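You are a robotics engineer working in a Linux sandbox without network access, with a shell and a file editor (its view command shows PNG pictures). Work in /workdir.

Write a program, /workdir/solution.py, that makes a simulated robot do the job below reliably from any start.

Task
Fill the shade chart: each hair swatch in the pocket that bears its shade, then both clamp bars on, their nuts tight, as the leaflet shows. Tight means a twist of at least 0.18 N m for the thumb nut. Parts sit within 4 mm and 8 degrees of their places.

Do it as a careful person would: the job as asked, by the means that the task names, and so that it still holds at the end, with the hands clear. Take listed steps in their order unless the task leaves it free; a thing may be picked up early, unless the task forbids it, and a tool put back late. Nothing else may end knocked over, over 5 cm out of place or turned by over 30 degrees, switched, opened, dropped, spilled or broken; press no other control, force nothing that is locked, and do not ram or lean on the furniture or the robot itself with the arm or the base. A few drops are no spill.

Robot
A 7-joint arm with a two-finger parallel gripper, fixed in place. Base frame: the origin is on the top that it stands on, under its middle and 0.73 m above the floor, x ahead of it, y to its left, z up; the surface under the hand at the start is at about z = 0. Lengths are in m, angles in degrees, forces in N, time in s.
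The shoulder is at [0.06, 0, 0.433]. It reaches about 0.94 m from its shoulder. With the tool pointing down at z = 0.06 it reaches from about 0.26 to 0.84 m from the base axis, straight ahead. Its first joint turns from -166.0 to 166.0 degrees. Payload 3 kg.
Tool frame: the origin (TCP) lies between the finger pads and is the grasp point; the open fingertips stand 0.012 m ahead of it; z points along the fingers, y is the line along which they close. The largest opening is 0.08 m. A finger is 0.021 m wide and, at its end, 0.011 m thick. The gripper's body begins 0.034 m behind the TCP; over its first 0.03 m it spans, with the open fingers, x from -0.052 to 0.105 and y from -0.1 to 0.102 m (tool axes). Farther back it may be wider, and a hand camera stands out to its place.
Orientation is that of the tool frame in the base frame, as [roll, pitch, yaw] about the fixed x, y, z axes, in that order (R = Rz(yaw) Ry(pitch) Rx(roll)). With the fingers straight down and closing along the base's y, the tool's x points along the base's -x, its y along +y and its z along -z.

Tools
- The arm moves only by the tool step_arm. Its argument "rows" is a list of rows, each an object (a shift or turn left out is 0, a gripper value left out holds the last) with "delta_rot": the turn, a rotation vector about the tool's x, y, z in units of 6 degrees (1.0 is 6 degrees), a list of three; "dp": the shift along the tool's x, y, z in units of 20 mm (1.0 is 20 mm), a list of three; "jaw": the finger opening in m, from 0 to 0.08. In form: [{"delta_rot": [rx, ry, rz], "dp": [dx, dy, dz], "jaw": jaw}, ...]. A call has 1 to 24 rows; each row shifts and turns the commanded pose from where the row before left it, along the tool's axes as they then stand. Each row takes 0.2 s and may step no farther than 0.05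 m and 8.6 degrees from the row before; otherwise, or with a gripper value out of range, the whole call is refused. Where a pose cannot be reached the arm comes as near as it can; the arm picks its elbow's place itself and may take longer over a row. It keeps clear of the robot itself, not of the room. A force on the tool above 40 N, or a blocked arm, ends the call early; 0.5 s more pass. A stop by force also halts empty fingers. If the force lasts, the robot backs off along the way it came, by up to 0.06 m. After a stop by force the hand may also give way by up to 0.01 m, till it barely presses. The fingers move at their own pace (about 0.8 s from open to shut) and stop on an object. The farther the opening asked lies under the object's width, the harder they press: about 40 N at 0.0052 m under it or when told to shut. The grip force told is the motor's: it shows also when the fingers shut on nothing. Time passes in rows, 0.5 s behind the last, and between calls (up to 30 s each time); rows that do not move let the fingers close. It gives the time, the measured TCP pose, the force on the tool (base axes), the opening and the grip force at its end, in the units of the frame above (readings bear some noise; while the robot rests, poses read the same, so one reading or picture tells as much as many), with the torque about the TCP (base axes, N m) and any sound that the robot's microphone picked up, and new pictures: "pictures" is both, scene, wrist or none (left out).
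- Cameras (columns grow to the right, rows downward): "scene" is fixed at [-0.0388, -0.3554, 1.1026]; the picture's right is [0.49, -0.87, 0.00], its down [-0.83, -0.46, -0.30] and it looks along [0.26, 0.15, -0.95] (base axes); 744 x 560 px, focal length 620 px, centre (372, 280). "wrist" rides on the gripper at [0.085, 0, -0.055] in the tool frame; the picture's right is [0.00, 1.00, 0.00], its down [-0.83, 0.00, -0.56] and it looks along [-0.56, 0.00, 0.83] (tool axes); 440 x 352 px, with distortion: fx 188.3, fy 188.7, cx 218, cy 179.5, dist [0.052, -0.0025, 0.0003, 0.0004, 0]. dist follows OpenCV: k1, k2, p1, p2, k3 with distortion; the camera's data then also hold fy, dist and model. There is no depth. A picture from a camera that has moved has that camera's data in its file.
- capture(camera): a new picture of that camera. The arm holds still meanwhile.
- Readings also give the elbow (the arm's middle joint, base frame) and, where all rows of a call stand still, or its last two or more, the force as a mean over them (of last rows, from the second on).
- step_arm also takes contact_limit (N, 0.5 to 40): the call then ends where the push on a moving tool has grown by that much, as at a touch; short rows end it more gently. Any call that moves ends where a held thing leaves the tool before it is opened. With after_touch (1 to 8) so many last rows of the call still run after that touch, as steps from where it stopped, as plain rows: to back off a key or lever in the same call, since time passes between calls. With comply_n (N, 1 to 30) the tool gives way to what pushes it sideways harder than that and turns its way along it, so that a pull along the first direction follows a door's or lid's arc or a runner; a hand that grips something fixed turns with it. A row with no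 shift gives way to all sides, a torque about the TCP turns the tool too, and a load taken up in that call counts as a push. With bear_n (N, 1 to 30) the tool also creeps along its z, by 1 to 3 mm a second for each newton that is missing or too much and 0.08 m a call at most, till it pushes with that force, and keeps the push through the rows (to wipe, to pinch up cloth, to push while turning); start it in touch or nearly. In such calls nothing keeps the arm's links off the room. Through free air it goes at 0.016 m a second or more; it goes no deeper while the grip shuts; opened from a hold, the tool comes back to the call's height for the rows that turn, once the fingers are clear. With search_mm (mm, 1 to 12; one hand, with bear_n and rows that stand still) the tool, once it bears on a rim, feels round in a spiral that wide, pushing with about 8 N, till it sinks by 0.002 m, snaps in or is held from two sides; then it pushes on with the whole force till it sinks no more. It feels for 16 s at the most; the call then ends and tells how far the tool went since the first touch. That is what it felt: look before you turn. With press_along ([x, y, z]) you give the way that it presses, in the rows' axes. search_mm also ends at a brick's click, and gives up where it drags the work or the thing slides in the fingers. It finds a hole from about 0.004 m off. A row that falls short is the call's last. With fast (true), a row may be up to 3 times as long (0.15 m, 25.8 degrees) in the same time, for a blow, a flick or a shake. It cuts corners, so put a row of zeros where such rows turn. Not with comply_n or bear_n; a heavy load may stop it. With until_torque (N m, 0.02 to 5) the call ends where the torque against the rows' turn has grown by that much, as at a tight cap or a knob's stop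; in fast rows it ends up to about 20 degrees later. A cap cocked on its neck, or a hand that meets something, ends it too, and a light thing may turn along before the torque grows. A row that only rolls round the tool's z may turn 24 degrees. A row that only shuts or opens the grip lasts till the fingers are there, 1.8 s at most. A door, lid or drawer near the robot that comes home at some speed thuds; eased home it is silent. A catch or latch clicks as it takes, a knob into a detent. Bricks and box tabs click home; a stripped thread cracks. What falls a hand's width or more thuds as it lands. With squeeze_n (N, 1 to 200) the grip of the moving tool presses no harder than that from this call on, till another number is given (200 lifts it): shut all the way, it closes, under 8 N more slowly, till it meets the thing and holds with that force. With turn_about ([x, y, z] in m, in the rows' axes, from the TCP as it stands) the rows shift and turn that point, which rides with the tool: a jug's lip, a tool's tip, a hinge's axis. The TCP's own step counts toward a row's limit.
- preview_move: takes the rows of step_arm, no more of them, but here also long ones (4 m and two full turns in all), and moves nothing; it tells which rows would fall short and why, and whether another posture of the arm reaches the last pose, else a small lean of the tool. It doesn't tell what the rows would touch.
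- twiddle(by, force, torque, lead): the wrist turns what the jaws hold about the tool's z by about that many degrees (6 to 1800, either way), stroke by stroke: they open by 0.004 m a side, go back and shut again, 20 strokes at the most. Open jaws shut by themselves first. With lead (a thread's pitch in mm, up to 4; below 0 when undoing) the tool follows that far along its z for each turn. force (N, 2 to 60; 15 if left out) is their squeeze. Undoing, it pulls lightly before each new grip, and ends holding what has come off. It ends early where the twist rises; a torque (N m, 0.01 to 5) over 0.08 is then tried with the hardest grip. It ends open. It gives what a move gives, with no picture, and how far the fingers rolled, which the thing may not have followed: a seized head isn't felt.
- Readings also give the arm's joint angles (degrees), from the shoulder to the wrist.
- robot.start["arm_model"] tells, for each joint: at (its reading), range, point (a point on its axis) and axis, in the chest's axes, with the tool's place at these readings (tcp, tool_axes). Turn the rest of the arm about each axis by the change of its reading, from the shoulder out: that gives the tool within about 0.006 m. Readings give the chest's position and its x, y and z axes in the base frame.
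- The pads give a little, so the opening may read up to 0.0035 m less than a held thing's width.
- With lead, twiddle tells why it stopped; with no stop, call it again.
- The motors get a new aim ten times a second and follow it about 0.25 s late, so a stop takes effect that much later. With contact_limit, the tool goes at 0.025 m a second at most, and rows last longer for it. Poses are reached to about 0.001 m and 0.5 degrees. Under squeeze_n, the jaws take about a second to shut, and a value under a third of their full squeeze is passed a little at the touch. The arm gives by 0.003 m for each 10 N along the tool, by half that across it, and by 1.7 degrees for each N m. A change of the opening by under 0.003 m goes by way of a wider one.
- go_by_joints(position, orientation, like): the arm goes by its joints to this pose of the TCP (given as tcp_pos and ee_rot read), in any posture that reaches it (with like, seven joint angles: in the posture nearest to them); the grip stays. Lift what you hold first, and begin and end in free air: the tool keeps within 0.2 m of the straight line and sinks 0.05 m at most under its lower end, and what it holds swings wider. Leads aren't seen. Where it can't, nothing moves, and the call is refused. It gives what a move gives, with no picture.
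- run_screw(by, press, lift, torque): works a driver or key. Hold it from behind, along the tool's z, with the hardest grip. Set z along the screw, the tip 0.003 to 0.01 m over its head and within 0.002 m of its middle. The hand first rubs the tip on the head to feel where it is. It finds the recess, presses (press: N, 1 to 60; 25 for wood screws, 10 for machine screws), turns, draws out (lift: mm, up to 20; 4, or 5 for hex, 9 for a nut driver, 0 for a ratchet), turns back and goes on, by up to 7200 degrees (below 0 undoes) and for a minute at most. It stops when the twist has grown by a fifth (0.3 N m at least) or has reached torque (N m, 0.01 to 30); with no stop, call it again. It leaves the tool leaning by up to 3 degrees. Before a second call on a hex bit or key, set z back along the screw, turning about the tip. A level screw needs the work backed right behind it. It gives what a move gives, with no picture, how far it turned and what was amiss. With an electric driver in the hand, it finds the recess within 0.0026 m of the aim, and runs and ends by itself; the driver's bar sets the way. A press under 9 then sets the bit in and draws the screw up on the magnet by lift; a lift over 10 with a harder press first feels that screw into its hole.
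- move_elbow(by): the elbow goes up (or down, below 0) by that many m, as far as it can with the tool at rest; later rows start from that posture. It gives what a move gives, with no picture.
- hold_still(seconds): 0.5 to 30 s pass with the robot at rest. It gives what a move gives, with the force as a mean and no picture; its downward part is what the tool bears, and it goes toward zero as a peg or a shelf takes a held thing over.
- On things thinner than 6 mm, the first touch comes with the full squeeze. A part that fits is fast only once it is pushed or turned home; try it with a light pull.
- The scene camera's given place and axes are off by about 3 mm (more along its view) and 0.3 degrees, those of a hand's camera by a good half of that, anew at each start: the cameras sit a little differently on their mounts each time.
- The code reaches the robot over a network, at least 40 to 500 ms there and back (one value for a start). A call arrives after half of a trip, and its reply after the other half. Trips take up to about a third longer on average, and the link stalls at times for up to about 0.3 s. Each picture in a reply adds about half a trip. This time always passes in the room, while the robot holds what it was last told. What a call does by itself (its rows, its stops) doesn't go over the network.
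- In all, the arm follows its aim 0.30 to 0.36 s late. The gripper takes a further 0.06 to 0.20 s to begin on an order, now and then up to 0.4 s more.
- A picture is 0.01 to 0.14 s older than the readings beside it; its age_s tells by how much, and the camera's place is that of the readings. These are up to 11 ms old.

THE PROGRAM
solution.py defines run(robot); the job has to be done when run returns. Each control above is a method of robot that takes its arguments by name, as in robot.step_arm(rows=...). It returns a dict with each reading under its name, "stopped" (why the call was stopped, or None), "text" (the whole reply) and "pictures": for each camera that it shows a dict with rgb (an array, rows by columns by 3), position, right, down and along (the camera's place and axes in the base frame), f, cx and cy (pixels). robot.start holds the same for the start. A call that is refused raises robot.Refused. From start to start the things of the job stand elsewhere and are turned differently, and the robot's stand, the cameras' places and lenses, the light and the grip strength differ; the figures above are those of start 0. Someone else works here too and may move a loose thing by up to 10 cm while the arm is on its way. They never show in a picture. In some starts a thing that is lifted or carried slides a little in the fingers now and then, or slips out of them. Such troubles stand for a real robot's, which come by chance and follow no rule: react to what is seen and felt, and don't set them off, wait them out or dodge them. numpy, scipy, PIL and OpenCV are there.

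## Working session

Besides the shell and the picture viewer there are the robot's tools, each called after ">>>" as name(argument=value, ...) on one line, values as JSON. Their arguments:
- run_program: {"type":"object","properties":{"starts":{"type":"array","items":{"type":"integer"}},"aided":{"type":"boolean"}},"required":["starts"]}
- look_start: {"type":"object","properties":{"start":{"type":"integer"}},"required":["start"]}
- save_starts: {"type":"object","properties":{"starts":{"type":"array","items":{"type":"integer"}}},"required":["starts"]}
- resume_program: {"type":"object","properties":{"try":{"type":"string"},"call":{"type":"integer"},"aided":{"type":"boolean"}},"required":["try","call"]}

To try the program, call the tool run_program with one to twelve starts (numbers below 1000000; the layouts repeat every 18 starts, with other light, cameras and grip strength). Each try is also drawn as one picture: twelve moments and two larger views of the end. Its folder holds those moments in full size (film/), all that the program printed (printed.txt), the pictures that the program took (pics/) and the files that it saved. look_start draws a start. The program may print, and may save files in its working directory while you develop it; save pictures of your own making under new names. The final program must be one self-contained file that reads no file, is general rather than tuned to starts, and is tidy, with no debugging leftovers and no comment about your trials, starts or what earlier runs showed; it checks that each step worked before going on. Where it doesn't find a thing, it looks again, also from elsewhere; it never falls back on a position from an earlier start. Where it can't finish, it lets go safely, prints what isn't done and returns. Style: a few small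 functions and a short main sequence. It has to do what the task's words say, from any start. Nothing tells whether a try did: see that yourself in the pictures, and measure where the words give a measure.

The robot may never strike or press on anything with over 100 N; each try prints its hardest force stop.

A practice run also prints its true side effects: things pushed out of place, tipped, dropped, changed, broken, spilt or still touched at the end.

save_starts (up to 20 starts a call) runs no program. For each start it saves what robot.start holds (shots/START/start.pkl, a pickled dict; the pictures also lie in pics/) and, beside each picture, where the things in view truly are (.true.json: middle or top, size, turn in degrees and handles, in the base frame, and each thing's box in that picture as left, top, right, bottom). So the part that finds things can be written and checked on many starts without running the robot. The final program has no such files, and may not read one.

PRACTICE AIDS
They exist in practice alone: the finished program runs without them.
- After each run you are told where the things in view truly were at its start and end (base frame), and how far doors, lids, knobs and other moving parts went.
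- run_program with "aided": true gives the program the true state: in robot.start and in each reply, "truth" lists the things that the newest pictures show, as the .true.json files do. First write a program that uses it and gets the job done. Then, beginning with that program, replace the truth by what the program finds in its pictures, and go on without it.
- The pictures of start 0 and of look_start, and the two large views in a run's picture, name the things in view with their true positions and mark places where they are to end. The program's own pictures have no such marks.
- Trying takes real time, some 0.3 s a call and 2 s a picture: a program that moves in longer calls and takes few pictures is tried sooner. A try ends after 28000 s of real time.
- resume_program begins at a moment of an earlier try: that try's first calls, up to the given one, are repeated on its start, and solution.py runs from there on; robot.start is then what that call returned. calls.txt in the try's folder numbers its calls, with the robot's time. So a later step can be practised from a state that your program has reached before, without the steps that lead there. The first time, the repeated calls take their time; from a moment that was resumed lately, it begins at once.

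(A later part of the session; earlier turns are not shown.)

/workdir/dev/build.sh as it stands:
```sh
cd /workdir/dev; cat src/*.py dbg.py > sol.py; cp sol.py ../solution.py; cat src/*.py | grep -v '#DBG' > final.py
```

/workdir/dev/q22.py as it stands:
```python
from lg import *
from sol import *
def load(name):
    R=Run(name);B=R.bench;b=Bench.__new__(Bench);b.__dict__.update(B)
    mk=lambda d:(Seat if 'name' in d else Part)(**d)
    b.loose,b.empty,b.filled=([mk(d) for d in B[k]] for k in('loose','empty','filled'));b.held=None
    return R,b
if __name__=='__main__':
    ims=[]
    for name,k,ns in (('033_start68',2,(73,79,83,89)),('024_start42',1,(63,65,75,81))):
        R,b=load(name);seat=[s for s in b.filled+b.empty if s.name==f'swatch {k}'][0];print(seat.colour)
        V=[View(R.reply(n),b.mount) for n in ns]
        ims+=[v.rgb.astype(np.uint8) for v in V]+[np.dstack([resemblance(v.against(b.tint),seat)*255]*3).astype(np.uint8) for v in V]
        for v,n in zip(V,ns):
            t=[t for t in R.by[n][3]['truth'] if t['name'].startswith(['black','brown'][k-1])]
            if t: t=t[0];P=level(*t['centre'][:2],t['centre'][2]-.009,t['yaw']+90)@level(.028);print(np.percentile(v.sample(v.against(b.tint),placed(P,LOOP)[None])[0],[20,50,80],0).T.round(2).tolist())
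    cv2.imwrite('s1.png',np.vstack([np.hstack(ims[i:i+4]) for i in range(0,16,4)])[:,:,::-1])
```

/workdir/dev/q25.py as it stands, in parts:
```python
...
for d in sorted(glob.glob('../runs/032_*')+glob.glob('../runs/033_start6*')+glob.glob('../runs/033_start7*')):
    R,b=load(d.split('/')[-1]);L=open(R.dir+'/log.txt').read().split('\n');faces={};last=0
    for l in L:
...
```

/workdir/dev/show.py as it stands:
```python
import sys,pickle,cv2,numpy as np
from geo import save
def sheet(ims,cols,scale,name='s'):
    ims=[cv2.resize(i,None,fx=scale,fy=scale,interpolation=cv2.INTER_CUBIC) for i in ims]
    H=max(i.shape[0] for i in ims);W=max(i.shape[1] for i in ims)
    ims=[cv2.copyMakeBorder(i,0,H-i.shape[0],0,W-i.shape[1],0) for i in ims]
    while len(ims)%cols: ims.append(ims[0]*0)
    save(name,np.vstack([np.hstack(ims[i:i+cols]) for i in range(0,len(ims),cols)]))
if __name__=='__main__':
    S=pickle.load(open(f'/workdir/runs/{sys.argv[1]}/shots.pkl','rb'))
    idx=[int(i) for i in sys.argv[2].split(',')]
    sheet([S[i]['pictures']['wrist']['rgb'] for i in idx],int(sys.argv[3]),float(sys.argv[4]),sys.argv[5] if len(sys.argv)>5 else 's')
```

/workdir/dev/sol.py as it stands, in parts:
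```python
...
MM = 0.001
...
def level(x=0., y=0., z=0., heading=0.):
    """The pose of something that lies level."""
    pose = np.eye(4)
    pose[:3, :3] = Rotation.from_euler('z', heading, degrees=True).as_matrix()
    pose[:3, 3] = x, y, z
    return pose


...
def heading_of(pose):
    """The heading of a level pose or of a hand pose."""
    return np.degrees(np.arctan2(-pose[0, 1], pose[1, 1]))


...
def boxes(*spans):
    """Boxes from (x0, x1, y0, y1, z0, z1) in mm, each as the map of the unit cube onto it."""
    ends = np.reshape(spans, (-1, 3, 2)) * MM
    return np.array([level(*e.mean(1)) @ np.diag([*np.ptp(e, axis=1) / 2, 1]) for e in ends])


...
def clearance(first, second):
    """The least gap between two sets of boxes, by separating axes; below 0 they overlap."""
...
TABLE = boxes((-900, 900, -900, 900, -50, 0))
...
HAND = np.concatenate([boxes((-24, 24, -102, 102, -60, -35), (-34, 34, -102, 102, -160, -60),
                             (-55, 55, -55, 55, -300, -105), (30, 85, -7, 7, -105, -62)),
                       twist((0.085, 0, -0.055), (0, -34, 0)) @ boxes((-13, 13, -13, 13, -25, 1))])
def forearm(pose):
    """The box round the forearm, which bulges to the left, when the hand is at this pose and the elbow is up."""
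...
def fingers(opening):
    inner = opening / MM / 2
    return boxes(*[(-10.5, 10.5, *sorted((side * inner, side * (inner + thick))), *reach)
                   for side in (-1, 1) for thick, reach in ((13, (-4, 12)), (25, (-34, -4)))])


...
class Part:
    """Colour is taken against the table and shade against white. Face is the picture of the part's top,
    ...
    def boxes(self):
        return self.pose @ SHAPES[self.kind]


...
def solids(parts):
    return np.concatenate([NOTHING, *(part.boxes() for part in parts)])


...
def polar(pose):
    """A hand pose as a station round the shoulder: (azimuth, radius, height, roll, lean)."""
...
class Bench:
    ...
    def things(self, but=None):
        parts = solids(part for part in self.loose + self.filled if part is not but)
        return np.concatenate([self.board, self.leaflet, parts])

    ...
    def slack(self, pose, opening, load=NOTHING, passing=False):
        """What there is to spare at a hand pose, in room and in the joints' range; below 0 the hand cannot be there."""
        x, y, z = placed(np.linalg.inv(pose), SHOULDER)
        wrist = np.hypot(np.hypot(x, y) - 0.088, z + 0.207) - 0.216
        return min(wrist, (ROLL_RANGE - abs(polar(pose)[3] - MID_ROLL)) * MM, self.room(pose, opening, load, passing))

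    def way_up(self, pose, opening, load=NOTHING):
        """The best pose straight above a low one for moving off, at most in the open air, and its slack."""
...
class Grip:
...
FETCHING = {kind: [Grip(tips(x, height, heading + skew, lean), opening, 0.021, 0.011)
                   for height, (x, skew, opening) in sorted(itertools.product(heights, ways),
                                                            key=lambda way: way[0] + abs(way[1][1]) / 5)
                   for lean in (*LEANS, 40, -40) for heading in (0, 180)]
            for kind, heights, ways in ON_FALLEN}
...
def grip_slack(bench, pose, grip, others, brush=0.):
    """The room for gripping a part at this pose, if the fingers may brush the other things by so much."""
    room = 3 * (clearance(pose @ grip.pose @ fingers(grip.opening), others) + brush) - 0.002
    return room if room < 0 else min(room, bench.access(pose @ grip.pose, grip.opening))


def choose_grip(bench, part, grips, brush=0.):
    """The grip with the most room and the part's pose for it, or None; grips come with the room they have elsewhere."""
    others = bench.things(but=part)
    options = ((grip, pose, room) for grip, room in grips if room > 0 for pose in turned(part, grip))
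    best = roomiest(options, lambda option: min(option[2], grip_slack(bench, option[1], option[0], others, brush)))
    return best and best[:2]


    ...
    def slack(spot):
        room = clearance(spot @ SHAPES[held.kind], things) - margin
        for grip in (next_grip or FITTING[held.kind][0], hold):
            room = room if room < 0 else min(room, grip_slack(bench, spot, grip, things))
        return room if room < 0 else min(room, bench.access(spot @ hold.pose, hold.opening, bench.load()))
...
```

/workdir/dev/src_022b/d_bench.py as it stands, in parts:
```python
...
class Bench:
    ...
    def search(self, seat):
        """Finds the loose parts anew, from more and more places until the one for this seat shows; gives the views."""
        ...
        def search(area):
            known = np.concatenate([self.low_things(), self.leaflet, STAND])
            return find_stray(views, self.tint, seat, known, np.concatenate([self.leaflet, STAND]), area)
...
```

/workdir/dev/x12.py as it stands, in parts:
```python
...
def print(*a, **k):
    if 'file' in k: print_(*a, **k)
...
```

```bash
cd /workdir/dev; grep -n "stray\|SETBACK" ../runs/033_start44/log.txt | tail -8; cat > q30.py <<'EOF'
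from q22 import *
R,b=load('033_start44')
print([k for k in vars(b)])
import re
l=[l for l in open(R.dir+'/log.txt') if '] stray' in l][-1];print(l)
m=re.search(r'\[\s*(-?[\d.]+)\s+(-?[\d.]+)\s+(-?[\d.]+)\s*\] (-?[\d.]+)',l[14:]);x,y,z,h=map(float,m.groups())
for dx in (-3,0,3):
    stray=Part('swatch',b.chart@level(dx*MM)@np.linalg.inv(b.chart)@level(x*MM,y*MM,z*MM,h))
    print('to leaflet',clearance(stray.boxes(),b.leaflet))
    grips=[(g,5*clearance(stray.pose@g.pose@fingers(g.opening),TABLE)) for g in FETCHING['swatch']]
    f=choose_grip(b,stray,grips) or choose_grip(b,stray,grips,.004)
    print(f and (FETCHING['swatch'].index(f[0]),len(FETCHING['swatch']),f[0].opening,polar(f[1]@f[0].pose),grip_slack(b,f[1],f[0],b.things(),.004)))
EOF
python q30.py
```

```text
336:[ 581 1299.3] SETBACK in recover swatch 6 there is no room for the fingers where it has fallen
362:[ 635 1422.3] stray swatch 6 0.6438 [491.17  45.72  10.03] 90.007 ('orange hair swatch', array([-23.7, -28.4]), np.float64(-85.0))
363:[ 635 1422.3] stray swatch 6 0.6181 [489.53 -24.04  -0.67] -94.0383 ('orange hair swatch', array([-28.1,  41.2]), np.float64(91.0))
364:[ 635 1422.3] SETBACK in recover swatch 6 there is no room for the fingers where it has fallen
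390:[ 690 1547.5] stray swatch 6 0.6104 [491.19  45.76   7.19] 89.9909 ('orange hair swatch', array([-23.7, -28.5]), np.float64(-85.0))
391:[ 690 1547.5] stray swatch 6 0.6241 [492.75  42.94   1.41] 87.5542 ('orange hair swatch', array([-25.5, -25.8]), np.float64(-87.4))
392:[ 690 1547.5] SETBACK in recover swatch 6 there is no room for the fingers where it has fallen
395:[ 690 1547.5] SETBACK swatch 6 it is not to be seen
['mount', 'tint', 'chart', 'board', 'leaflet', 'loose', 'empty', 'filled', 'shunned', 'held']
[ 690 1547.5] stray swatch 6 0.6241 [492.75  42.94   1.41] 87.5542 ('orange hair swatch', array([-25.5, -25.8]), np.float64(-87.4))

to leaflet -0.002914897894740698
None
to leaflet -0.005733907336168277
None
to leaflet -0.008552916777595863
None
```

```bash
cd /workdir/dev; cat >> q30.py <<'EOF'
stray=Part('swatch',level(x*MM,y*MM,z*MM,h))
print(b.chart[:2,3],heading_of(b.chart),b.leaflet[0][:3,3])
for g in FETCHING['swatch'][-10:]:
    P=stray.pose@g.pose
    print(polar(P), 'table',round(clearance(P@fingers(g.opening),TABLE),4),'things',round(clearance(P@fingers(g.opening),b.things()),4),'hand-leaf',round(clearance(P@HAND,b.leaflet),4),'fore',round(clearance(forearm(P),b.leaflet),4),'hand-things',round(clearance(P@HAND,np.concatenate([b.board,solids(b.loose+b.filled),TABLE])),4),'slack',round(b.slack(P,g.opening),4),'up',round(b.way_up(P,g.opening)[1],4))
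print([t for t in R.by[max(n for n in R.files if n<=690)][3]['truth'] if 'orange' in t['name'] or 'leaf' in t['name']])
EOF
python q30.py | tail -13; python lg.py 033_start44 684,687 2 2
```

```text
None
[ 0.31 -0.02] -10.360925834740872 [ 0.54 -0.07  0.13]
[  1.99   0.43   0.02 175.57  -0.  ] table 0.0044 things -0.0048 hand-leaf -0.0312 fore 0.0738 hand-things 0.0394 slack -0.0462 up -0.0462
[ 1.99  0.43  0.02 -4.43 -0.  ] table 0.0044 things -0.0048 hand-leaf -0.0087 fore 0.0738 hand-things 0.0353 slack -0.0237 up -0.0015
[  1.99   0.43   0.02 175.57  15.  ] table 0.0044 things -0.0055 hand-leaf -0.0173 fore -0.0281 hand-things 0.0363 slack -0.0323 up -0.0243
[ 1.99  0.43  0.02 -4.43 15.  ] table 0.0044 things -0.0018 hand-leaf -0.0353 fore 0.0273 hand-things 0.0402 slack -0.0503 up -0.0281
[  1.99   0.43   0.02 175.57  30.  ] table 0.0044 things -0.0055 hand-leaf -0.009 fore 0.0316 hand-things 0.0284 slack -0.024 up -0.0017
[ 1.99  0.43  0.02 -4.43 30.  ] table 0.0044 things -0.0073 hand-leaf -0.0669 fore -0.0262 hand-things 0.0384 slack -0.0819 up -0.0819
[  1.99   0.43   0.02 175.57 -15.  ] table 0.0044 things -0.0018 hand-leaf -0.0353 fore 0.0273 hand-things 0.0394 slack -0.0503 up -0.0371
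[  1.99   0.43   0.02  -4.43 -15.  ] table 0.0044 things -0.0055 hand-leaf 0.0037 fore -0.0281 hand-things 0.0144 slack -0.0281 up -0.0066
[  1.99   0.43   0.02 175.57 -30.  ] table 0.0044 things -0.0073 hand-leaf -0.0669 fore -0.0262 hand-things 0.0131 slack -0.0819 up -0.0819
[  1.99   0.43   0.02  -4.43 -30.  ] table 0.0044 things -0.0055 hand-leaf 0.015 fore 0.0316 hand-things -0.0078 slack -0.0098 up 0.0017
[{'name': 'orange hair swatch', 'centre': [0.493, 0.017, 0.013], 'size': [0.028, 0.07, 0.018], 'yaw': 85.0, 'tilt': 90, 'foot_top_z': [-0.005, 0.03]}]Traceback (most recent call last):
  File "/workdir/dev/lg.py", line 30, in <module>
    ims=[R.rgb(int(n)).copy() for n in sys.argv[2].split(',')]
         ~~~~~^^^^^^^^
  File "/workdir/dev/lg.py", line 15, in rgb
    def rgb(s,n): return s.reply(n)['pictures']['wrist']['rgb']
                         ~~~~~~~~~~~~~~~~~~~~~~^^^^^^^^^
KeyError: 'wrist'
```

```bash
cd /workdir/dev; sh build.sh; cat sol.py x12.py > ../solution.py; python -c "import ast;ast.parse(open('../solution.py').read())"; tail -3 ../solution.py; cat f.sh
```

```text
    _recover(bench, seat)
    note('RECOVERED', seat.name, bench.part_for(seat) and (bench.part_for(seat).quarters, truth_gap(bench.part_for(seat))))
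def tighten(bench, seat): pass
# usage: f.sh run from to [width]
awk -v a=$2 -v b=$3 '{n=substr($0,2,4)+0} n>=a&&n<=b' ../runs/$1/log.txt | grep -v "\] go " | sed 's/np.float64//g; s/array//g; s/ hair swatch//g; s/  */ /g' | cut -c1-${4:-170}
```

>>> run_program(starts=[68,43,72,73,74,75,76,77], aided=true)

```text
start 68: the simulator could not run this start; take another

start 43: the simulator could not run this start; take another

start 72: the simulator could not run this start; take another

start 73: the simulator could not run this start; take another

start 74: the simulator could not run this start; take another

start 75: the simulator could not run this start; take another

start 76: the simulator could not run this start; take another

start 77: the simulator could not run this start; take another
```

```bash
cd /workdir; ls -dt runs/* | head -10; ls runs/034* 2>/dev/null | head; df -h /workdir /tmp | cat; du -sh runs dev shots 2>/dev/null; wc -c solution.py; free -m
```

```text
runs/033_start68
runs/033_start43
runs/033_start71
runs/033_start69
runs/033_start70
runs/033_start44
runs/033_start66
runs/033_start67
runs/032_start56
runs/032_start61
Filesystem      Size  Used Avail Use% Mounted on
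/dev/vda        252G  5.0G   77G   7% /
/dev/vda        252G  5.0G   77G   7% /
3.1G	runs
420M	dev
43M	shots
82309 solution.py
               total        used        free      shared  buff/cache   available
Mem:            3987         357        3485          13         389        3629
Swap:              0           0           0
```

>>> run_program(starts=[78], aided=true)

```text
start 78: the program ran to its end; ended at 1202 s after 558 calls; force stops 0; side effects: none; picture: runs/035_start78/film.png
truly, at the start (base frame, m): black hair swatch middle [0.48, 0.224, 0.009], turned -125.0 degrees; brown hair swatch middle [0.292, -0.278, 0.009], turned -126.0 degrees; gold hair swatch middle [0.201, 0.29, 0.009], turned -75.0 degrees; cream hair swatch middle [0.151, -0.249, 0.009], turned -133.0 degrees; grey hair swatch middle [0.407, -0.438, 0.009], turned -102.0 degrees; orange hair swatch middle [0.397, 0.269, 0.009], turned -89.0 degrees; red hair swatch middle [0.2, -0.446, 0.009], turned -133.0 degrees; pink hair swatch middle [0.282, 0.258, 0.009], turned -86.0 degrees; purple hair swatch middle [0.259, -0.394, 0.009], turned -87.0 degrees; blue hair swatch middle [0.486, 0.304, 0.009], turned -117.0 degrees; teal hair swatch middle [0.155, 0.369, 0.009], turned -98.0 degrees; clamp bar middle [0.349, 0.181, 0.006], turned -2.0 degrees; clamp bar middle [0.28, -0.239, 0.006], turned -10.0 degrees; thumb nut middle [0.554, 0.259, 0.009], turned -77.0 degrees; thumb nut middle [0.371, -0.347, 0.009], turned -67.0 degrees; leaflet middle [0.593, -0.075, 0.133], turned -100.0 degrees
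truly, at the end (base frame, m): black hair swatch middle [0.353, 0.085, 0.019], turned -101.0 degrees; brown hair swatch middle [0.346, 0.047, 0.019], turned -99.0 degrees; gold hair swatch middle [0.34, 0.009, 0.019], turned -99.0 degrees; cream hair swatch middle [0.326, -0.065, 0.019], turned -99.0 degrees; grey hair swatch middle [0.319, -0.103, 0.019], turned -98.0 degrees; orange hair swatch middle [0.312, -0.14, 0.019], turned -99.0 degrees; red hair swatch middle [0.25, 0.104, 0.019], turned -101.0 degrees; pink hair swatch middle [0.243, 0.067, 0.019], turned -102.0 degrees; purple hair swatch middle [0.236, 0.03, 0.019], turned -100.0 degrees; blue hair swatch middle [0.223, -0.045, 0.019], turned -102.0 degrees; teal hair swatch middle [0.216, -0.082, 0.019], turned -101.0 degrees; green hair swatch middle [0.209, -0.121, 0.019], turned -99.0 degrees; clamp bar middle [0.359, -0.032, 0.035], turned 80.0 degrees; clamp bar middle [0.256, -0.013, 0.035], turned 79.0 degrees; thumb nut middle [0.257, -0.013, 0.056], turned -120.0 degrees; thumb nut middle [0.36, -0.032, 0.056], turned -33.0 degrees
```

>>> run_program(starts=[68,43,72,73,74,75,76,77], aided=true)

```text
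start 68: the program ran to its end; ended at 2933 s after 1378 calls; force stops 0; side effects: none; picture: runs/036_start68/film.png
truly, at the start (base frame, m): black hair swatch middle [0.441, 0.209, 0.009], turned -77.0 degrees; brown hair swatch middle [0.315, -0.278, 0.009], turned -106.0 degrees; cream hair swatch middle [0.152, -0.27, 0.009], turned -95.0 degrees; grey hair swatch middle [0.327, -0.432, 0.009], turned -72.0 degrees; orange hair swatch middle [0.515, 0.286, 0.009], turned -59.0 degrees; red hair swatch middle [0.111, -0.41, 0.009], turned -81.0 degrees; pink hair swatch middle [0.317, 0.268, 0.009], turned -142.0 degrees; purple hair swatch middle [0.267, -0.377, 0.009], turned -94.0 degrees; blue hair swatch middle [0.474, 0.375, 0.009], turned -105.0 degrees; green hair swatch middle [0.177, -0.343, 0.009], turned -92.0 degrees; clamp bar middle [0.353, 0.172, 0.006], turned -8.0 degrees; clamp bar middle [0.28, -0.239, 0.006], turned -10.0 degrees; thumb nut middle [0.528, 0.196, 0.009], turned -77.0 degrees; thumb nut middle [0.374, -0.363, 0.009], turned -112.0 degrees; leaflet middle [0.593, -0.075, 0.133], turned -100.0 degrees
truly, at the end (base frame, m):

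start 43: the program ran to its end; ended at 3138 s after 1342 calls; force stops 0; side effects: none; picture: runs/036_start43/film.png
truly, at the start (base frame, m): black hair swatch middle [0.39, 0.161, 0.009], turned -83.0 degrees; brown hair swatch middle [0.321, -0.359, 0.009], turned -106.0 degrees; gold hair swatch middle [0.159, 0.267, 0.009], turned -94.0 degrees; cream hair swatch middle [0.144, -0.244, 0.009], turned -104.0 degrees; grey hair swatch middle [0.264, -0.536, 0.009], turned -83.0 degrees; orange hair swatch middle [0.456, 0.241, 0.009], turned -119.0 degrees; pink hair swatch middle [0.219, 0.189, 0.009], turned -118.0 degrees; purple hair swatch middle [0.282, -0.42, 0.009], turned -120.0 degrees; blue hair swatch middle [0.423, 0.327, 0.009], turned -72.0 degrees; teal hair swatch middle [0.237, 0.303, 0.009], turned -127.0 degrees; green hair swatch middle [0.089, -0.365, 0.009], turned -58.0 degrees; clamp bar middle [0.351, 0.107, 0.006], turned -7.0 degrees; clamp bar middle [0.28, -0.31, 0.006], turned -10.0 degrees; thumb nut middle [0.521, 0.144, 0.009], turned -96.0 degrees; thumb nut middle [0.388, -0.454, 0.009], turned -135.0 degrees; leaflet middle [0.593, -0.145, 0.133], turned -100.0 degrees
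truly, at the end (base frame, m): black hair swatch middle [0.353, 0.015, 0.019], turned -103.0 degrees; brown hair swatch middle [0.346, -0.023, 0.019], turned -101.0 degrees; gold hair swatch middle [0.34, -0.06, 0.019], turned -100.0 degrees; cream hair swatch middle [0.326, -0.136, 0.019], turned -98.0 degrees; grey hair swatch middle [0.32, -0.172, 0.019], turned -100.0 degrees; orange hair swatch middle [0.312, -0.21, 0.019], turned -99.0 degrees; red hair swatch middle [0.25, 0.033, 0.019], turned -101.0 degrees; pink hair swatch middle [0.243, -0.003, 0.019], turned -101.0 degrees; purple hair swatch middle [0.237, -0.041, 0.019], turned -102.0 degrees; blue hair swatch middle [0.222, -0.117, 0.019], turned -98.0 degrees; teal hair swatch middle [0.312, -0.101, 0.017], turned 72.0 degrees; green hair swatch middle [0.209, -0.192, 0.019], turned -99.0 degrees; clamp bar middle [0.385, 0.188, 0.006], turned -150.0 degrees; clamp bar middle [0.28, -0.31, 0.006], turned -10.0 degrees; thumb nut middle [0.521, 0.144, 0.009], turned -96.0 degrees; thumb nut middle [0.388, -0.454, 0.009], turned -135.0 degrees

start 72: the program ran to its end; ended at 2817 s after 1372 calls; force stops 0; side effects: none; picture: runs/036_start72/film.png
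truly, at the start (base frame, m): black hair swatch middle [0.376, 0.142, 0.009], turned -85.0 degrees; brown hair swatch middle [0.427, -0.365, 0.009], turned -110.0 degrees; gold hair swatch middle [0.24, 0.251, 0.009], turned -122.0 degrees; cream hair swatch middle [0.117, -0.306, 0.009], turned -91.0 degrees; grey hair swatch middle [0.285, -0.54, 0.009], turned -79.0 degrees; orange hair swatch middle [0.4, 0.227, 0.009], turned -93.0 degrees; red hair swatch middle [0.064, -0.451, 0.009], turned -108.0 degrees; pink hair swatch middle [0.184, 0.129, 0.009], turned -81.0 degrees; purple hair swatch middle [0.253, -0.359, 0.009], turned -81.0 degrees; blue hair swatch middle [0.437, 0.305, 0.009], turned -97.0 degrees; teal hair swatch middle [0.136, 0.31, 0.009], turned -77.0 degrees; green hair swatch middle [0.2, -0.418, 0.009], turned -119.0 degrees; clamp bar middle [0.35, 0.107, 0.006], turned -3.0 degrees; clamp bar middle [0.279, -0.31, 0.006], turned -10.0 degrees; thumb nut middle [0.5, 0.17, 0.009], turned -96.0 degrees; thumb nut middle [0.353, -0.465, 0.009], turned -70.0 degrees
truly, at the end (base frame, m): black hair swatch middle [0.353, 0.015, 0.019], turned -103.0 degrees; brown hair swatch middle [0.347, -0.023, 0.019], turned -100.0 degrees; gold hair swatch middle [0.34, -0.061, 0.019], turned -101.0 degrees; cream hair swatch middle [0.326, -0.135, 0.019], turned -100.0 degrees; grey hair swatch middle [0.319, -0.172, 0.019], turned -100.0 degrees; orange hair swatch middle [0.312, -0.21, 0.019], turned -100.0 degrees; red hair swatch middle [0.25, 0.033, 0.019], turned -100.0 degrees; pink hair swatch middle [0.243, -0.003, 0.019], turned -102.0 degrees; purple hair swatch middle [0.236, -0.042, 0.019], turned -99.0 degrees; blue hair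 swatch middle [0.223, -0.117, 0.019], turned -100.0 degrees; teal hair swatch middle [0.216, -0.154, 0.019], turned -100.0 degrees; green hair swatch middle [0.209, -0.19, 0.019], turned -101.0 degrees; clamp bar middle [0.36, -0.103, 0.035], turned -100.0 degrees; clamp bar middle [0.257, -0.084, 0.035], turned 80.0 degrees; thumb nut middle [0.36, -0.103, 0.056], turned 178.0 degrees; thumb nut middle [0.299, -0.17, 0.031], turned -180.0 degrees

start 73: the program ran to its end; ended at 1490 s after 760 calls; force stops 1, the hardest at 40 N; side effects: none; picture: runs/036_start73/film.png
truly, at the start (base frame, m): black hair swatch middle [0.364, 0.127, 0.009], turned -112.0 degrees; brown hair swatch middle [0.339, -0.362, 0.009], turned -85.0 degrees; cream hair swatch middle [0.233, -0.333, 0.009], turned -123.0 degrees; grey hair swatch middle [0.332, -0.536, 0.009], turned -101.0 degrees; orange hair swatch middle [0.4, 0.227, 0.009], turned -93.0 degrees; red hair swatch middle [0.065, -0.453, 0.009], turned -104.0 degrees; pink hair swatch middle [0.243, 0.14, 0.009], turned -105.0 degrees; purple hair swatch middle [0.375, -0.464, 0.009], turned -111.0 degrees; blue hair swatch middle [0.528, 0.26, 0.009], turned -109.0 degrees; teal hair swatch middle [0.341, 0.34, 0.009], turned -120.0 degrees; green hair swatch middle [0.211, -0.46, 0.009], turned -64.0 degrees; clamp bar middle [0.356, 0.102, 0.006], turned -8.0 degrees; clamp bar middle [0.279, -0.31, 0.006], turned -10.0 degrees; thumb nut middle [0.479, 0.176, 0.009], turned -74.0 degrees; thumb nut middle [0.446, -0.427, 0.009], turned -112.0 degrees; leaflet middle [0.593, -0.145, 0.133], turned -100.0 degrees
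truly, at the end (base frame, m): black hair swatch middle [0.354, 0.015, 0.019], turned -101.0 degrees; brown hair swatch middle [0.346, -0.023, 0.019], turned -101.0 degrees; gold hair swatch middle [0.34, -0.061, 0.019], turned -99.0 degrees; cream hair swatch middle [0.326, -0.136, 0.019], turned -99.0 degrees; grey hair swatch middle [0.319, -0.174, 0.019], turned -99.0 degrees; orange hair swatch middle [0.312, -0.209, 0.019], turned -101.0 degrees; red hair swatch middle [0.25, 0.034, 0.019], turned -102.0 degrees; pink hair swatch middle [0.243, -0.004, 0.019], turned -100.0 degrees; purple hair swatch middle [0.237, -0.042, 0.019], turned -100.0 degrees; blue hair swatch middle [0.223, -0.117, 0.019], turned -98.0 degrees; teal hair swatch middle [0.216, -0.154, 0.019], turned -100.0 degrees; green hair swatch middle [0.209, -0.19, 0.019], turned -102.0 degrees; clamp bar middle [0.36, -0.103, 0.035], turned 80.0 degrees; clamp bar middle [0.256, -0.084, 0.035], turned -100.0 degrees; thumb nut middle [0.36, -0.103, 0.056], turned -130.0 degrees; thumb nut middle [0.257, -0.084, 0.056], turned -34.0 degrees

start 74: the program ran to its end; ended at 1801 s after 894 calls; force stops 0; side effects: none; picture: runs/036_start74/film.png
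truly, at the start (base frame, m): black hair swatch middle [0.403, 0.076, 0.009], turned -104.0 degrees; brown hair swatch middle [0.321, -0.286, 0.009], turned -116.0 degrees; gold hair swatch middle [0.298, 0.25, 0.009], turned -102.0 degrees; cream hair swatch middle [0.116, -0.363, 0.009], turned -97.0 degrees; grey hair swatch middle [0.352, -0.5, 0.009], turned -79.0 degrees; orange hair swatch middle [0.395, 0.203, 0.009], turned -97.0 degrees; red hair swatch middle [0.141, -0.465, 0.009], turned -106.0 degrees; pink hair swatch middle [0.304, 0.184, 0.009], turned -136.0 degrees; purple hair swatch middle [0.265, -0.361, 0.009], turned -126.0 degrees; blue hair swatch middle [0.504, 0.302, 0.009], turned -85.0 degrees; teal hair swatch middle [0.16, 0.256, 0.009], turned -110.0 degrees; green hair swatch middle [0.177, -0.414, 0.009], turned -92.0 degrees; clamp bar middle [0.358, 0.119, 0.006], turned -10.0 degrees; clamp bar middle [0.279, -0.31, 0.006], turned -10.0 degrees; thumb nut middle [0.504, 0.186, 0.009], turned -104.0 degrees; thumb nut middle [0.429, -0.444, 0.009], turned -102.0 degrees
truly, at the end (base frame, m): black hair swatch middle [0.353, 0.015, 0.019], turned -100.0 degrees; brown hair swatch middle [0.347, -0.024, 0.019], turned -99.0 degrees; gold hair swatch middle [0.34, -0.06, 0.019], turned -100.0 degrees; cream hair swatch middle [0.326, -0.136, 0.019], turned -98.0 degrees; grey hair swatch middle [0.319, -0.174, 0.019], turned -98.0 degrees; orange hair swatch middle [0.312, -0.21, 0.019], turned -101.0 degrees; red hair swatch middle [0.25, 0.032, 0.019], turned -98.0 degrees; pink hair swatch middle [0.243, -0.005, 0.019], turned -98.0 degrees; purple hair swatch middle [0.236, -0.041, 0.019], turned -101.0 degrees; blue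 hair swatch middle [0.223, -0.116, 0.019], turned -100.0 degrees; teal hair swatch middle [0.216, -0.153, 0.019], turned -100.0 degrees; green hair swatch middle [0.209, -0.191, 0.019], turned -100.0 degrees; clamp bar middle [0.257, -0.085, 0.035], turned 80.0 degrees; clamp bar middle [0.361, -0.102, 0.035], turned -100.0 degrees; thumb nut middle [0.36, -0.103, 0.056], turned 84.0 degrees; thumb nut middle [0.257, -0.084, 0.056], turned -22.0 degrees

start 75: the program ran to its end; ended at 1201 s after 600 calls; force stops 0; side effects: none; picture: runs/036_start75/film.png
truly, at the start (base frame, m): black hair swatch middle [0.452, 0.093, 0.009], turned -98.0 degrees; brown hair swatch middle [0.386, -0.397, 0.009], turned -84.0 degrees; gold hair swatch middle [0.149, 0.258, 0.009], turned -73.0 degrees; grey hair swatch middle [0.253, -0.521, 0.009], turned -65.0 degrees; orange hair swatch middle [0.47, 0.225, 0.009], turned -109.0 degrees; pink hair swatch middle [0.215, 0.2, 0.009], turned -126.0 degrees; purple hair swatch middle [0.194, -0.33, 0.009], turned -137.0 degrees; blue hair swatch middle [0.431, 0.333, 0.009], turned -87.0 degrees; teal hair swatch middle [0.266, 0.346, 0.009], turned -102.0 degrees; green hair swatch middle [0.189, -0.42, 0.009], turned -98.0 degrees; clamp bar middle [0.263, 0.125, 0.006], turned -1.0 degrees; clamp bar middle [0.279, -0.31, 0.006], turned -10.0 degrees; thumb nut middle [0.495, 0.147, 0.009], turned -71.0 degrees; thumb nut middle [0.483, -0.413, 0.009], turned -112.0 degrees; leaflet middle [0.593, -0.145, 0.133], turned -100.0 degrees
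truly, at the end (base frame, m): black hair swatch middle [0.354, 0.015, 0.019], turned -102.0 degrees; brown hair swatch middle [0.347, -0.023, 0.019], turned -101.0 degrees; gold hair swatch middle [0.339, -0.061, 0.019], turned -98.0 degrees; cream hair swatch middle [0.326, -0.136, 0.019], turned -99.0 degrees; grey hair swatch middle [0.319, -0.174, 0.019], turned -98.0 degrees; orange hair swatch middle [0.313, -0.209, 0.019], turned -101.0 degrees; red hair swatch middle [0.25, 0.032, 0.019], turned -98.0 degrees; pink hair swatch middle [0.243, -0.005, 0.019], turned -98.0 degrees; purple hair swatch middle [0.237, -0.041, 0.019], turned -101.0 degrees; blue hair swatch middle [0.223, -0.116, 0.019], turned -101.0 degrees; teal hair swatch middle [0.216, -0.153, 0.019], turned -101.0 degrees; green hair swatch middle [0.209, -0.192, 0.019], turned -98.0 degrees; clamp bar middle [0.257, -0.083, 0.035], turned 80.0 degrees; clamp bar middle [0.361, -0.103, 0.035], turned -100.0 degrees; thumb nut middle [0.36, -0.103, 0.056], turned -120.0 degrees; thumb nut middle [0.257, -0.084, 0.056], turned -34.0 degrees

start 76: the program ran to its end; ended at 1256 s after 643 calls; force stops 0; side effects: none; picture: runs/036_start76/film.png
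truly, at the start (base frame, m): black hair swatch middle [0.432, 0.143, 0.009], turned -117.0 degrees; brown hair swatch middle [0.328, -0.355, 0.009], turned -77.0 degrees; gold hair swatch middle [0.179, 0.251, 0.009], turned -91.0 degrees; cream hair swatch middle [0.128, -0.262, 0.009], turned -83.0 degrees; grey hair swatch middle [0.331, -0.538, 0.009], turned -69.0 degrees; orange hair swatch middle [0.489, 0.168, 0.009], turned -118.0 degrees; red hair swatch middle [0.235, -0.508, 0.009], turned -93.0 degrees; pink hair swatch middle [0.308, 0.148, 0.009], turned -100.0 degrees; purple hair swatch middle [0.286, -0.446, 0.009], turned -101.0 degrees; blue hair swatch middle [0.409, 0.248, 0.009], turned -134.0 degrees; teal hair swatch middle [0.305, 0.342, 0.009], turned -102.0 degrees; green hair swatch middle [0.17, -0.411, 0.009], turned -57.0 degrees; clamp bar middle [0.307, 0.111, 0.006], turned -18.0 degrees; clamp bar middle [0.279, -0.31, 0.006], turned -10.0 degrees; thumb nut middle [0.484, 0.096, 0.009], turned -139.0 degrees; thumb nut middle [0.423, -0.403, 0.009], turned -113.0 degrees
truly, at the end (base frame, m): black hair swatch middle [0.354, 0.015, 0.019], turned -101.0 degrees; brown hair swatch middle [0.346, -0.024, 0.019], turned -100.0 degrees; gold hair swatch middle [0.34, -0.061, 0.019], turned -99.0 degrees; cream hair swatch middle [0.326, -0.136, 0.019], turned -99.0 degrees; grey hair swatch middle [0.319, -0.174, 0.019], turned -98.0 degrees; orange hair swatch middle [0.313, -0.209, 0.019], turned -101.0 degrees; red hair swatch middle [0.25, 0.034, 0.019], turned -101.0 degrees; pink hair swatch middle [0.243, -0.004, 0.019], turned -101.0 degrees; purple hair swatch middle [0.236, -0.042, 0.019], turned -99.0 degrees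; blue hair swatch middle [0.223, -0.117, 0.019], turned -100.0 degrees; teal hair swatch middle [0.216, -0.153, 0.019], turned -100.0 degrees; green hair swatch middle [0.208, -0.191, 0.019], turned -100.0 degrees; clamp bar middle [0.359, -0.103, 0.035], turned -100.0 degrees; clamp bar middle [0.257, -0.083, 0.035], turned -101.0 degrees; thumb nut middle [0.36, -0.103, 0.056], turned 89.0 degrees; thumb nut middle [0.257, -0.084, 0.056], turned -48.0 degrees

start 77: the program ran to its end; ended at 2251 s after 1037 calls; force stops 0; side effects: none; picture: runs/036_start77/film.png
truly, at the start (base frame, m): black hair swatch middle [0.43, 0.132, 0.009], turned -114.0 degrees; brown hair swatch middle [0.326, -0.375, 0.009], turned -104.0 degrees; gold hair swatch middle [0.252, 0.259, 0.009], turned -110.0 degrees; cream hair swatch middle [0.158, -0.325, 0.009], turned -91.0 degrees; grey hair swatch middle [0.282, -0.512, 0.009], turned -128.0 degrees; orange hair swatch middle [0.391, 0.228, 0.009], turned -99.0 degrees; red hair swatch middle [0.049, -0.448, 0.009], turned -90.0 degrees; pink hair swatch middle [0.306, 0.159, 0.009], turned -114.0 degrees; purple hair swatch middle [0.377, -0.468, 0.009], turned -122.0 degrees; blue hair swatch middle [0.481, 0.255, 0.009], turned -102.0 degrees; green hair swatch middle [0.191, -0.432, 0.009], turned -111.0 degrees; clamp bar middle [0.358, 0.119, 0.006], turned -10.0 degrees; clamp bar middle [0.279, -0.31, 0.006], turned -10.0 degrees; thumb nut middle [0.534, 0.142, 0.009], turned -100.0 degrees; thumb nut middle [0.438, -0.435, 0.009], turned -112.0 degrees; leaflet middle [0.593, -0.145, 0.133], turned -100.0 degrees
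truly, at the end (base frame, m): black hair swatch middle [0.354, 0.014, 0.019], turned -100.0 degrees; brown hair swatch middle [0.346, -0.023, 0.019], turned -100.0 degrees; gold hair swatch middle [0.34, -0.061, 0.019], turned -101.0 degrees; cream hair swatch middle [0.326, -0.136, 0.019], turned -100.0 degrees; grey hair swatch middle [0.319, -0.173, 0.019], turned -98.0 degrees; orange hair swatch middle [0.312, -0.21, 0.019], turned -99.0 degrees; red hair swatch middle [0.25, 0.033, 0.019], turned -100.0 degrees; pink hair swatch middle [0.243, -0.004, 0.019], turned -101.0 degrees; purple hair swatch middle [0.236, -0.043, 0.019], turned -98.0 degrees; blue hair swatch middle [0.222, -0.117, 0.019], turned -100.0 degrees; teal hair swatch middle [0.216, -0.153, 0.019], turned -100.0 degrees; green hair swatch middle [0.208, -0.191, 0.019], turned -100.0 degrees; clamp bar middle [0.36, -0.102, 0.035], turned -100.0 degrees; clamp bar middle [0.257, -0.084, 0.035], turned 80.0 degrees; thumb nut middle [0.36, -0.103, 0.056], turned 161.0 degrees; thumb nut middle [0.257, -0.084, 0.056], turned 29.0 degrees
```

```bash
cd /workdir/dev; for s in 68 43 72; do echo == $s; grep -h "DROP\|SETBACK\|RECOVERED\|KeyError\|gone\|END\|fetch\|Error" ../runs/036_start$s/log.txt | sed 's/np.float64//g; s/array//g; s/ hair swatch//g; s/  */ /g' | cut -c1-130; done; for s in 73 74 75 76 77; do echo == $s $(grep -c DROP ../runs/036_start$s/log.txt) $(grep -c "\] fetch" ../runs/036_start$s/log.txt);  grep -h "SETBACK" ../runs/036_start$s/log.txt | grep -v slipped | cut -c1-130; done
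```

```text
== 68
[ 75 158.4] DROP 16 21
[ 76 164.4] SETBACK swatch 2 it has slipped out of the fingers
[ 109 237.4] fetch 14 [ 0. 0. 14.] [ 1.65 0.33 0.03 -37.47 -13.52]
[ 131 282.6] RECOVERED swatch 2 (0, ('brown', ([ 0.2, -0.3]), (-0.2)))
[ 242 521.9] DROP 9 15
[ 243 526.5] SETBACK swatch 8 it has slipped out of the fingers
[ 276 594.9] fetch 25 [ 0. 0. 17.94] [12.2 0.18 0.03 9.91 40.52]
[ 283 608.8] SETBACK in recover swatch 8 the arm cannot reach there
[ 284 608.8] SETBACK in recover swatch 8 the arm cannot reach there
[ 287 619.3] SETBACK in recover swatch 8 the arm cannot reach there
[ 333 702.7] RECOVERED swatch 8 (0, ('pink', ([-0.4, -0.7]), (0.2)))
[ 342 729.8] DROP 17 23
[ 343 735.9] SETBACK swatch 9 it has slipped out of the fingers
[ 378 802.4] fetch 18 [ 0. 0. 17.64] [ 8.16 0.21 0.04 34.27 20.46]
[ 400 845.9] RECOVERED swatch 9 (1, ('purple', ([-26.5, 28.4]), (85.6)))
[ 428 905.6] DROP 13 24
[ 430 913.1] SETBACK swatch 11 it has slipped out of the fingers
[ 462 978.6] fetch 3 [-42. 0. 16.31] [ 22.02 0.26 0.04 155.14 14.99]
[ 486 1029.7] RECOVERED swatch 11 (0, ('purple', ([-119.2, -50.2]), (139.9)))
[ 578 1210.1] gone []
[ 586 1230.7] SETBACK far bar the fingers met something on the way down
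[ 598 1250.6] RECOVERED far bar (0, ('clamp bar', ([0.6, 0.8]), (-1.0)))
[ 607 1276.2] DROP 9 20
[ 608 1281.7] SETBACK near bar it has slipped out of the fingers
[ 640 1348.1] fetch 42 [60. 0. 13.] [ 12.15 0.36 0.05 -49.95 -9.64]
[ 668 1407.8] RECOVERED near bar (0, ('clamp bar', ([-0.9, 0.7]), (-0.5)))
[ 728 1527.5] DROP 10 22
[ 729 1533.4] SETBACK near nut it has slipped out of the fingers
[ 762 1596.8] fetch 0 [ 0. 0. 14.] [ 11.02 0.3 0.04 -25.44 -0. ]
[ 769 1609.9] SETBACK in recover near nut the fingers closed to 0 mm
[ 806 1679.4] fetch 95 [ 0. 0. 26.94] [-23.11 0.43 0.03 193.12 40. ]
[ 813 1710.4] SETBACK in recover near nut the fingers closed to 0 mm
[ 873 1830.7] SETBACK in recover near nut there is no room for the fingers where it has fallen
[ 928 1960.0] SETBACK in recover near nut there is no room for the fingers where it has fallen
[ 928 1960.0] RECOVERED near nut None
[ 928 1960.0] SETBACK near nut it is not to be seen
[ 971 2057.2] fetch 0 [ 0. 0. 14.] [-18. 0.26 0.04 6.09 -0. ]
[ 978 2071.0] SETBACK in recover near nut the fingers closed to 0 mm
[1024 2157.8] fetch 95 [ 0. 0. 26.94] [-22.92 0.44 0.03 190. 40. ]
[1032 2203.3] SETBACK in recover near nut the fingers closed to 0 mm
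[1103 2332.0] SETBACK in recover near nut there is no room for the fingers where it has fallen
[1157 2458.7] SETBACK in recover near nut there is no room for the fingers where it has fallen
[1157 2458.7] RECOVERED near nut None
[1157 2458.7] SETBACK near nut it is not to be seen
[1198 2565.2] fetch 0 [ 0. 0. 14.] [-17.77 0.26 0.04 -5.36 -0. ]
[1204 2577.7] SETBACK in recover near nut the fingers closed to 0 mm
[1258 2688.8] fetch 0 [ 0. 0. 14.] [-18.18 0.26 0.04 1.61 -0. ]
[1265 2704.8] SETBACK in recover near nut the fingers closed to 0 mm
[1322 2809.5] SETBACK in recover near nut there is no room for the fingers where it has fallen
[1378 2932.7] SETBACK in recover near nut there is no room for the fingers where it has fallen
[1378 2932.7] RECOVERED near nut None
[1378 2932.7] SETBACK near nut it is not to be seen
 if _S['clock'] > 2600 or time.time() - _S.setdefault('t0', time.time()) > 4200: raise KeyError('time')
KeyError: 'time'
[1378 2932.7] END real 2671.0748 cpu 632.809
== 43
[ 37 83.9] DROP 9 14
[ 38 88.7] SETBACK swatch 1 it has slipped out of the fingers
[ 73 169.4] fetch 15 [ 0. 0. 14.] [-2.76 0.26 0.03 47.26 9.22]
[ 96 225.1] RECOVERED swatch 1 (2, ('black', ([ 0.2, -0.1]), (1.0)))
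[ 237 536.6] DROP 8 14
[ 238 541.3] SETBACK swatch 8 it has slipped out of the fingers
[ 289 664.4] fetch 309 [ 0. 0. 23.] [19.53 0.2 0.04 20.02 14.82]
[ 313 720.9] RECOVERED swatch 8 (0, ('pink', ([ 0.5, -0.6]), (0.0)))
[ 322 740.4] DROP 10 22
[ 325 746.5] SETBACK swatch 9 it has slipped out of the fingers
[ 337 767.0] RECOVERED swatch 9 (2, ('purple', ([-0.6, 0.2]), (-1.9)))
[ 346 786.8] DROP 11 24
[ 348 795.1] SETBACK swatch 10 it has slipped out of the fingers
[ 360 817.1] RECOVERED swatch 10 (2, ('blue', ([ -3.7, -18.3]), (-28.2)))
[ 369 837.6] DROP 16 24
[ 370 844.3] SETBACK swatch 11 it has slipped out of the fingers
[ 418 952.1] SETBACK in recover swatch 11 it is nowhere to be seen
[ 479 1101.4] SETBACK in recover swatch 11 it is nowhere to be seen
[ 557 1296.2] SETBACK in recover swatch 11 it is nowhere to be seen
[ 638 1488.4] SETBACK in recover swatch 11 it is nowhere to be seen
[ 638 1488.4] RECOVERED swatch 11 None
[ 647 1507.9] DROP 10 15
[ 648 1512.8] SETBACK swatch 12 it has slipped out of the fingers
[ 681 1582.2] fetch 18 [ 0. 0. 17.64] [-60.33 0.25 0.03 17.91 20.08]
[ 703 1630.1] RECOVERED swatch 12 (0, ('green', ([-0.1, -0.6]), (-2.0)))
[ 780 1813.1] SETBACK swatch 11 it is not to be seen
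[ 832 1922.5] SETBACK in recover swatch 11 it is nowhere to be seen
[ 895 2064.9] SETBACK in recover swatch 11 it is nowhere to be seen
[ 976 2270.6] SETBACK in recover swatch 11 it is nowhere to be seen
[1055 2466.4] SETBACK in recover swatch 11 it is nowhere to be seen
[1055 2466.4] RECOVERED swatch 11 None
[1071 2503.6] SETBACK swatch 11 it is not to be seen
[1121 2614.4] SETBACK in recover swatch 11 it is nowhere to be seen
[1182 2753.7] SETBACK in recover swatch 11 it is nowhere to be seen
[1262 2945.3] SETBACK in recover swatch 11 it is nowhere to be seen
[1342 3137.6] SETBACK in recover swatch 11 it is nowhere to be seen
[1342 3137.6] RECOVERED swatch 11 None
[1342 3137.6] SETBACK swatch 11 it is not to be seen
 if _S['clock'] > 2600 or time.time() - _S.setdefault('t0', time.time()) > 4200: raise KeyError('time')
KeyError: 'time'
[1342 3137.6] END real 2994.7055 cpu 782.8468
== 72
[ 61 133.8] SETBACK swatch 2 the fingers closed to 0 mm
[ 73 152.5] RECOVERED swatch 2 (2, ('brown', ([-0. , 0.5]), (-1.9)))
[ 84 183.1] SETBACK swatch 3 it has slipped out of the fingers
[ 96 201.7] RECOVERED swatch 3 (1, ('gold', ([-28. , -28.9]), (-89.9)))
[ 105 224.2] DROP 8 16
[ 106 228.8] SETBACK swatch 4 it has slipped out of the fingers
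[ 118 247.4] RECOVERED swatch 4 (2, ('cream', ([-0.8, 0.3]), (1.1)))
[ 128 278.9] DROP 10 20
[ 129 284.2] SETBACK swatch 5 it has slipped out of the fingers
[ 141 302.6] RECOVERED swatch 5 (2, ('grey', ([-1. , 1.1]), (2.1)))
[ 280 603.0] SETBACK swatch 4 it did not go in
[ 316 676.5] fetch 16 [ 0. 0. 16.31] [-66.29 0.35 0.02 1.88 11.74]
[ 338 714.7] RECOVERED swatch 4 (2, ('cream', ([-0.1, 0. ]), (-1.1)))
[ 434 900.1] SETBACK swatch 9 it has slipped out of the fingers
[ 466 960.0] fetch 16 [ 0. 0. 16.31] [-41.99 0.31 0.04 -3.8 2.27]
[ 488 1000.0] RECOVERED swatch 9 (1, ('purple', ([-27.2, 28.2]), (87.9)))
[ 585 1202.0] gone []
[ 594 1219.3] DROP 10 21
[ 595 1224.8] SETBACK far bar it has slipped out of the fingers
[ 629 1289.8] fetch 14 [30. 0. 13.] [ 1.79 0.33 0.04 -55.2 -10.24]
[ 651 1339.9] RECOVERED far bar (0, ('clamp bar', ([ 0.7, -0.9]), (-0.0)))
[ 661 1361.9] DROP 12 18
[ 662 1366.8] SETBACK near bar it has slipped out of the fingers
[ 696 1432.2] fetch 122 [30. 0. 19.94] [-7.69 0.24 0.03 87.7 39.85]
[ 719 1481.3] RECOVERED near bar (0, ('clamp bar', ([0.9, 1.7]), (0.0)))
[ 782 1606.1] DROP 13 20
[ 783 1611.3] SETBACK near nut it has slipped out of the fingers
[ 817 1673.1] fetch 74 [ 0. 0. 23.64] [ -2.36 0.3 0.05 -15.32 30. ]
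[ 824 1689.9] SETBACK in recover near nut the fingers closed to 0 mm
[ 888 1826.1] fetch 2 [ 0. 0. 16.31] [-2.69 0.29 0.05 -8.2 15. ]
[ 895 1842.7] SETBACK in recover near nut the fingers closed to 0 mm
[ 977 2002.7] fetch 30 [ 0. 0. 19.31] [-2.44 0.3 0.05 -6.91 15. ]
[ 984 2019.9] SETBACK in recover near nut the fingers closed to 0 mm
[1066 2193.7] fetch 60 [ 0. 0. 23.64] [-2.89 0.3 0.05 -6.93 30. ]
[1073 2211.5] SETBACK in recover near nut the fingers closed to 0 mm
[1073 2211.5] RECOVERED near nut (0, ('thumb nut', ([ 6.4, -87.9]), (-7.8)))
[1077 2216.2] SETBACK near nut it does not lie where it was seen
[1112 2281.2] fetch 58 [ 0. 0. 22.31] [-2.17 0.3 0.05 -9.56 15. ]
[1119 2300.3] SETBACK in recover near nut the fingers closed to 0 mm
[1181 2427.4] fetch 32 [ 0. 0. 20.64] [-2.64 0.3 0.05 -6.34 30. ]
[1188 2445.5] SETBACK in recover near nut the fingers closed to 0 mm
[1270 2613.2] fetch 60 [ 0. 0. 23.64] [ -2.14 0.3 0.05 -11.9 30. ]
[1277 2629.8] SETBACK in recover near nut the fingers closed to 0 mm
[1361 2792.5] fetch 32 [ 0. 0. 20.64] [-2.53 0.3 0.05 -8.61 30. ]
[1368 2812.0] SETBACK in recover near nut the fingers closed to 0 mm
[1368 2812.0] RECOVERED near nut (0, ('thumb nut', ([ 7.7, -89.7]), (50.9)))
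[1372 2816.8] SETBACK near nut it does not lie where it was seen
 if _S['clock'] > 2600 or time.time() - _S.setdefault('t0', time.time()) > 4200: raise KeyError('time')
KeyError: 'time'
[1372 2816.8] END real 2666.3225 cpu 646.1264
== 73 4 4
[ 233  482.8] SETBACK in recover swatch 5 the fingers met something on the way down
[ 304  622.6] SETBACK in recover swatch 5 the fingers closed to 0 mm
[ 450  896.5] SETBACK swatch 5 the fingers closed to 0 mm
== 74 6 4
[ 152  318.6] SETBACK swatch 6 the fingers met something on the way down
[ 198  412.8] SETBACK swatch 2 it does not lie where it was seen
[ 268  560.4] SETBACK swatch 6 it did not go in
[ 355  721.7] SETBACK swatch 2 there is no room to get there
[ 371  752.7] SETBACK swatch 6 it is not to be seen
== 75 4 3
[  32   70.9] SETBACK swatch 1 the fingers met something on the way down
== 76 3 4
[ 178  366.1] SETBACK swatch 5 it is not to be seen
[ 285  585.4] SETBACK swatch 5 it is not to be seen
== 77 8 7
[  61  131.1] SETBACK swatch 2 the fingers closed to 0 mm
[ 256  521.5] SETBACK swatch 3 there is no room to get there
[ 556 1177.1] SETBACK in recover swatch 11 there is no room to get there
```

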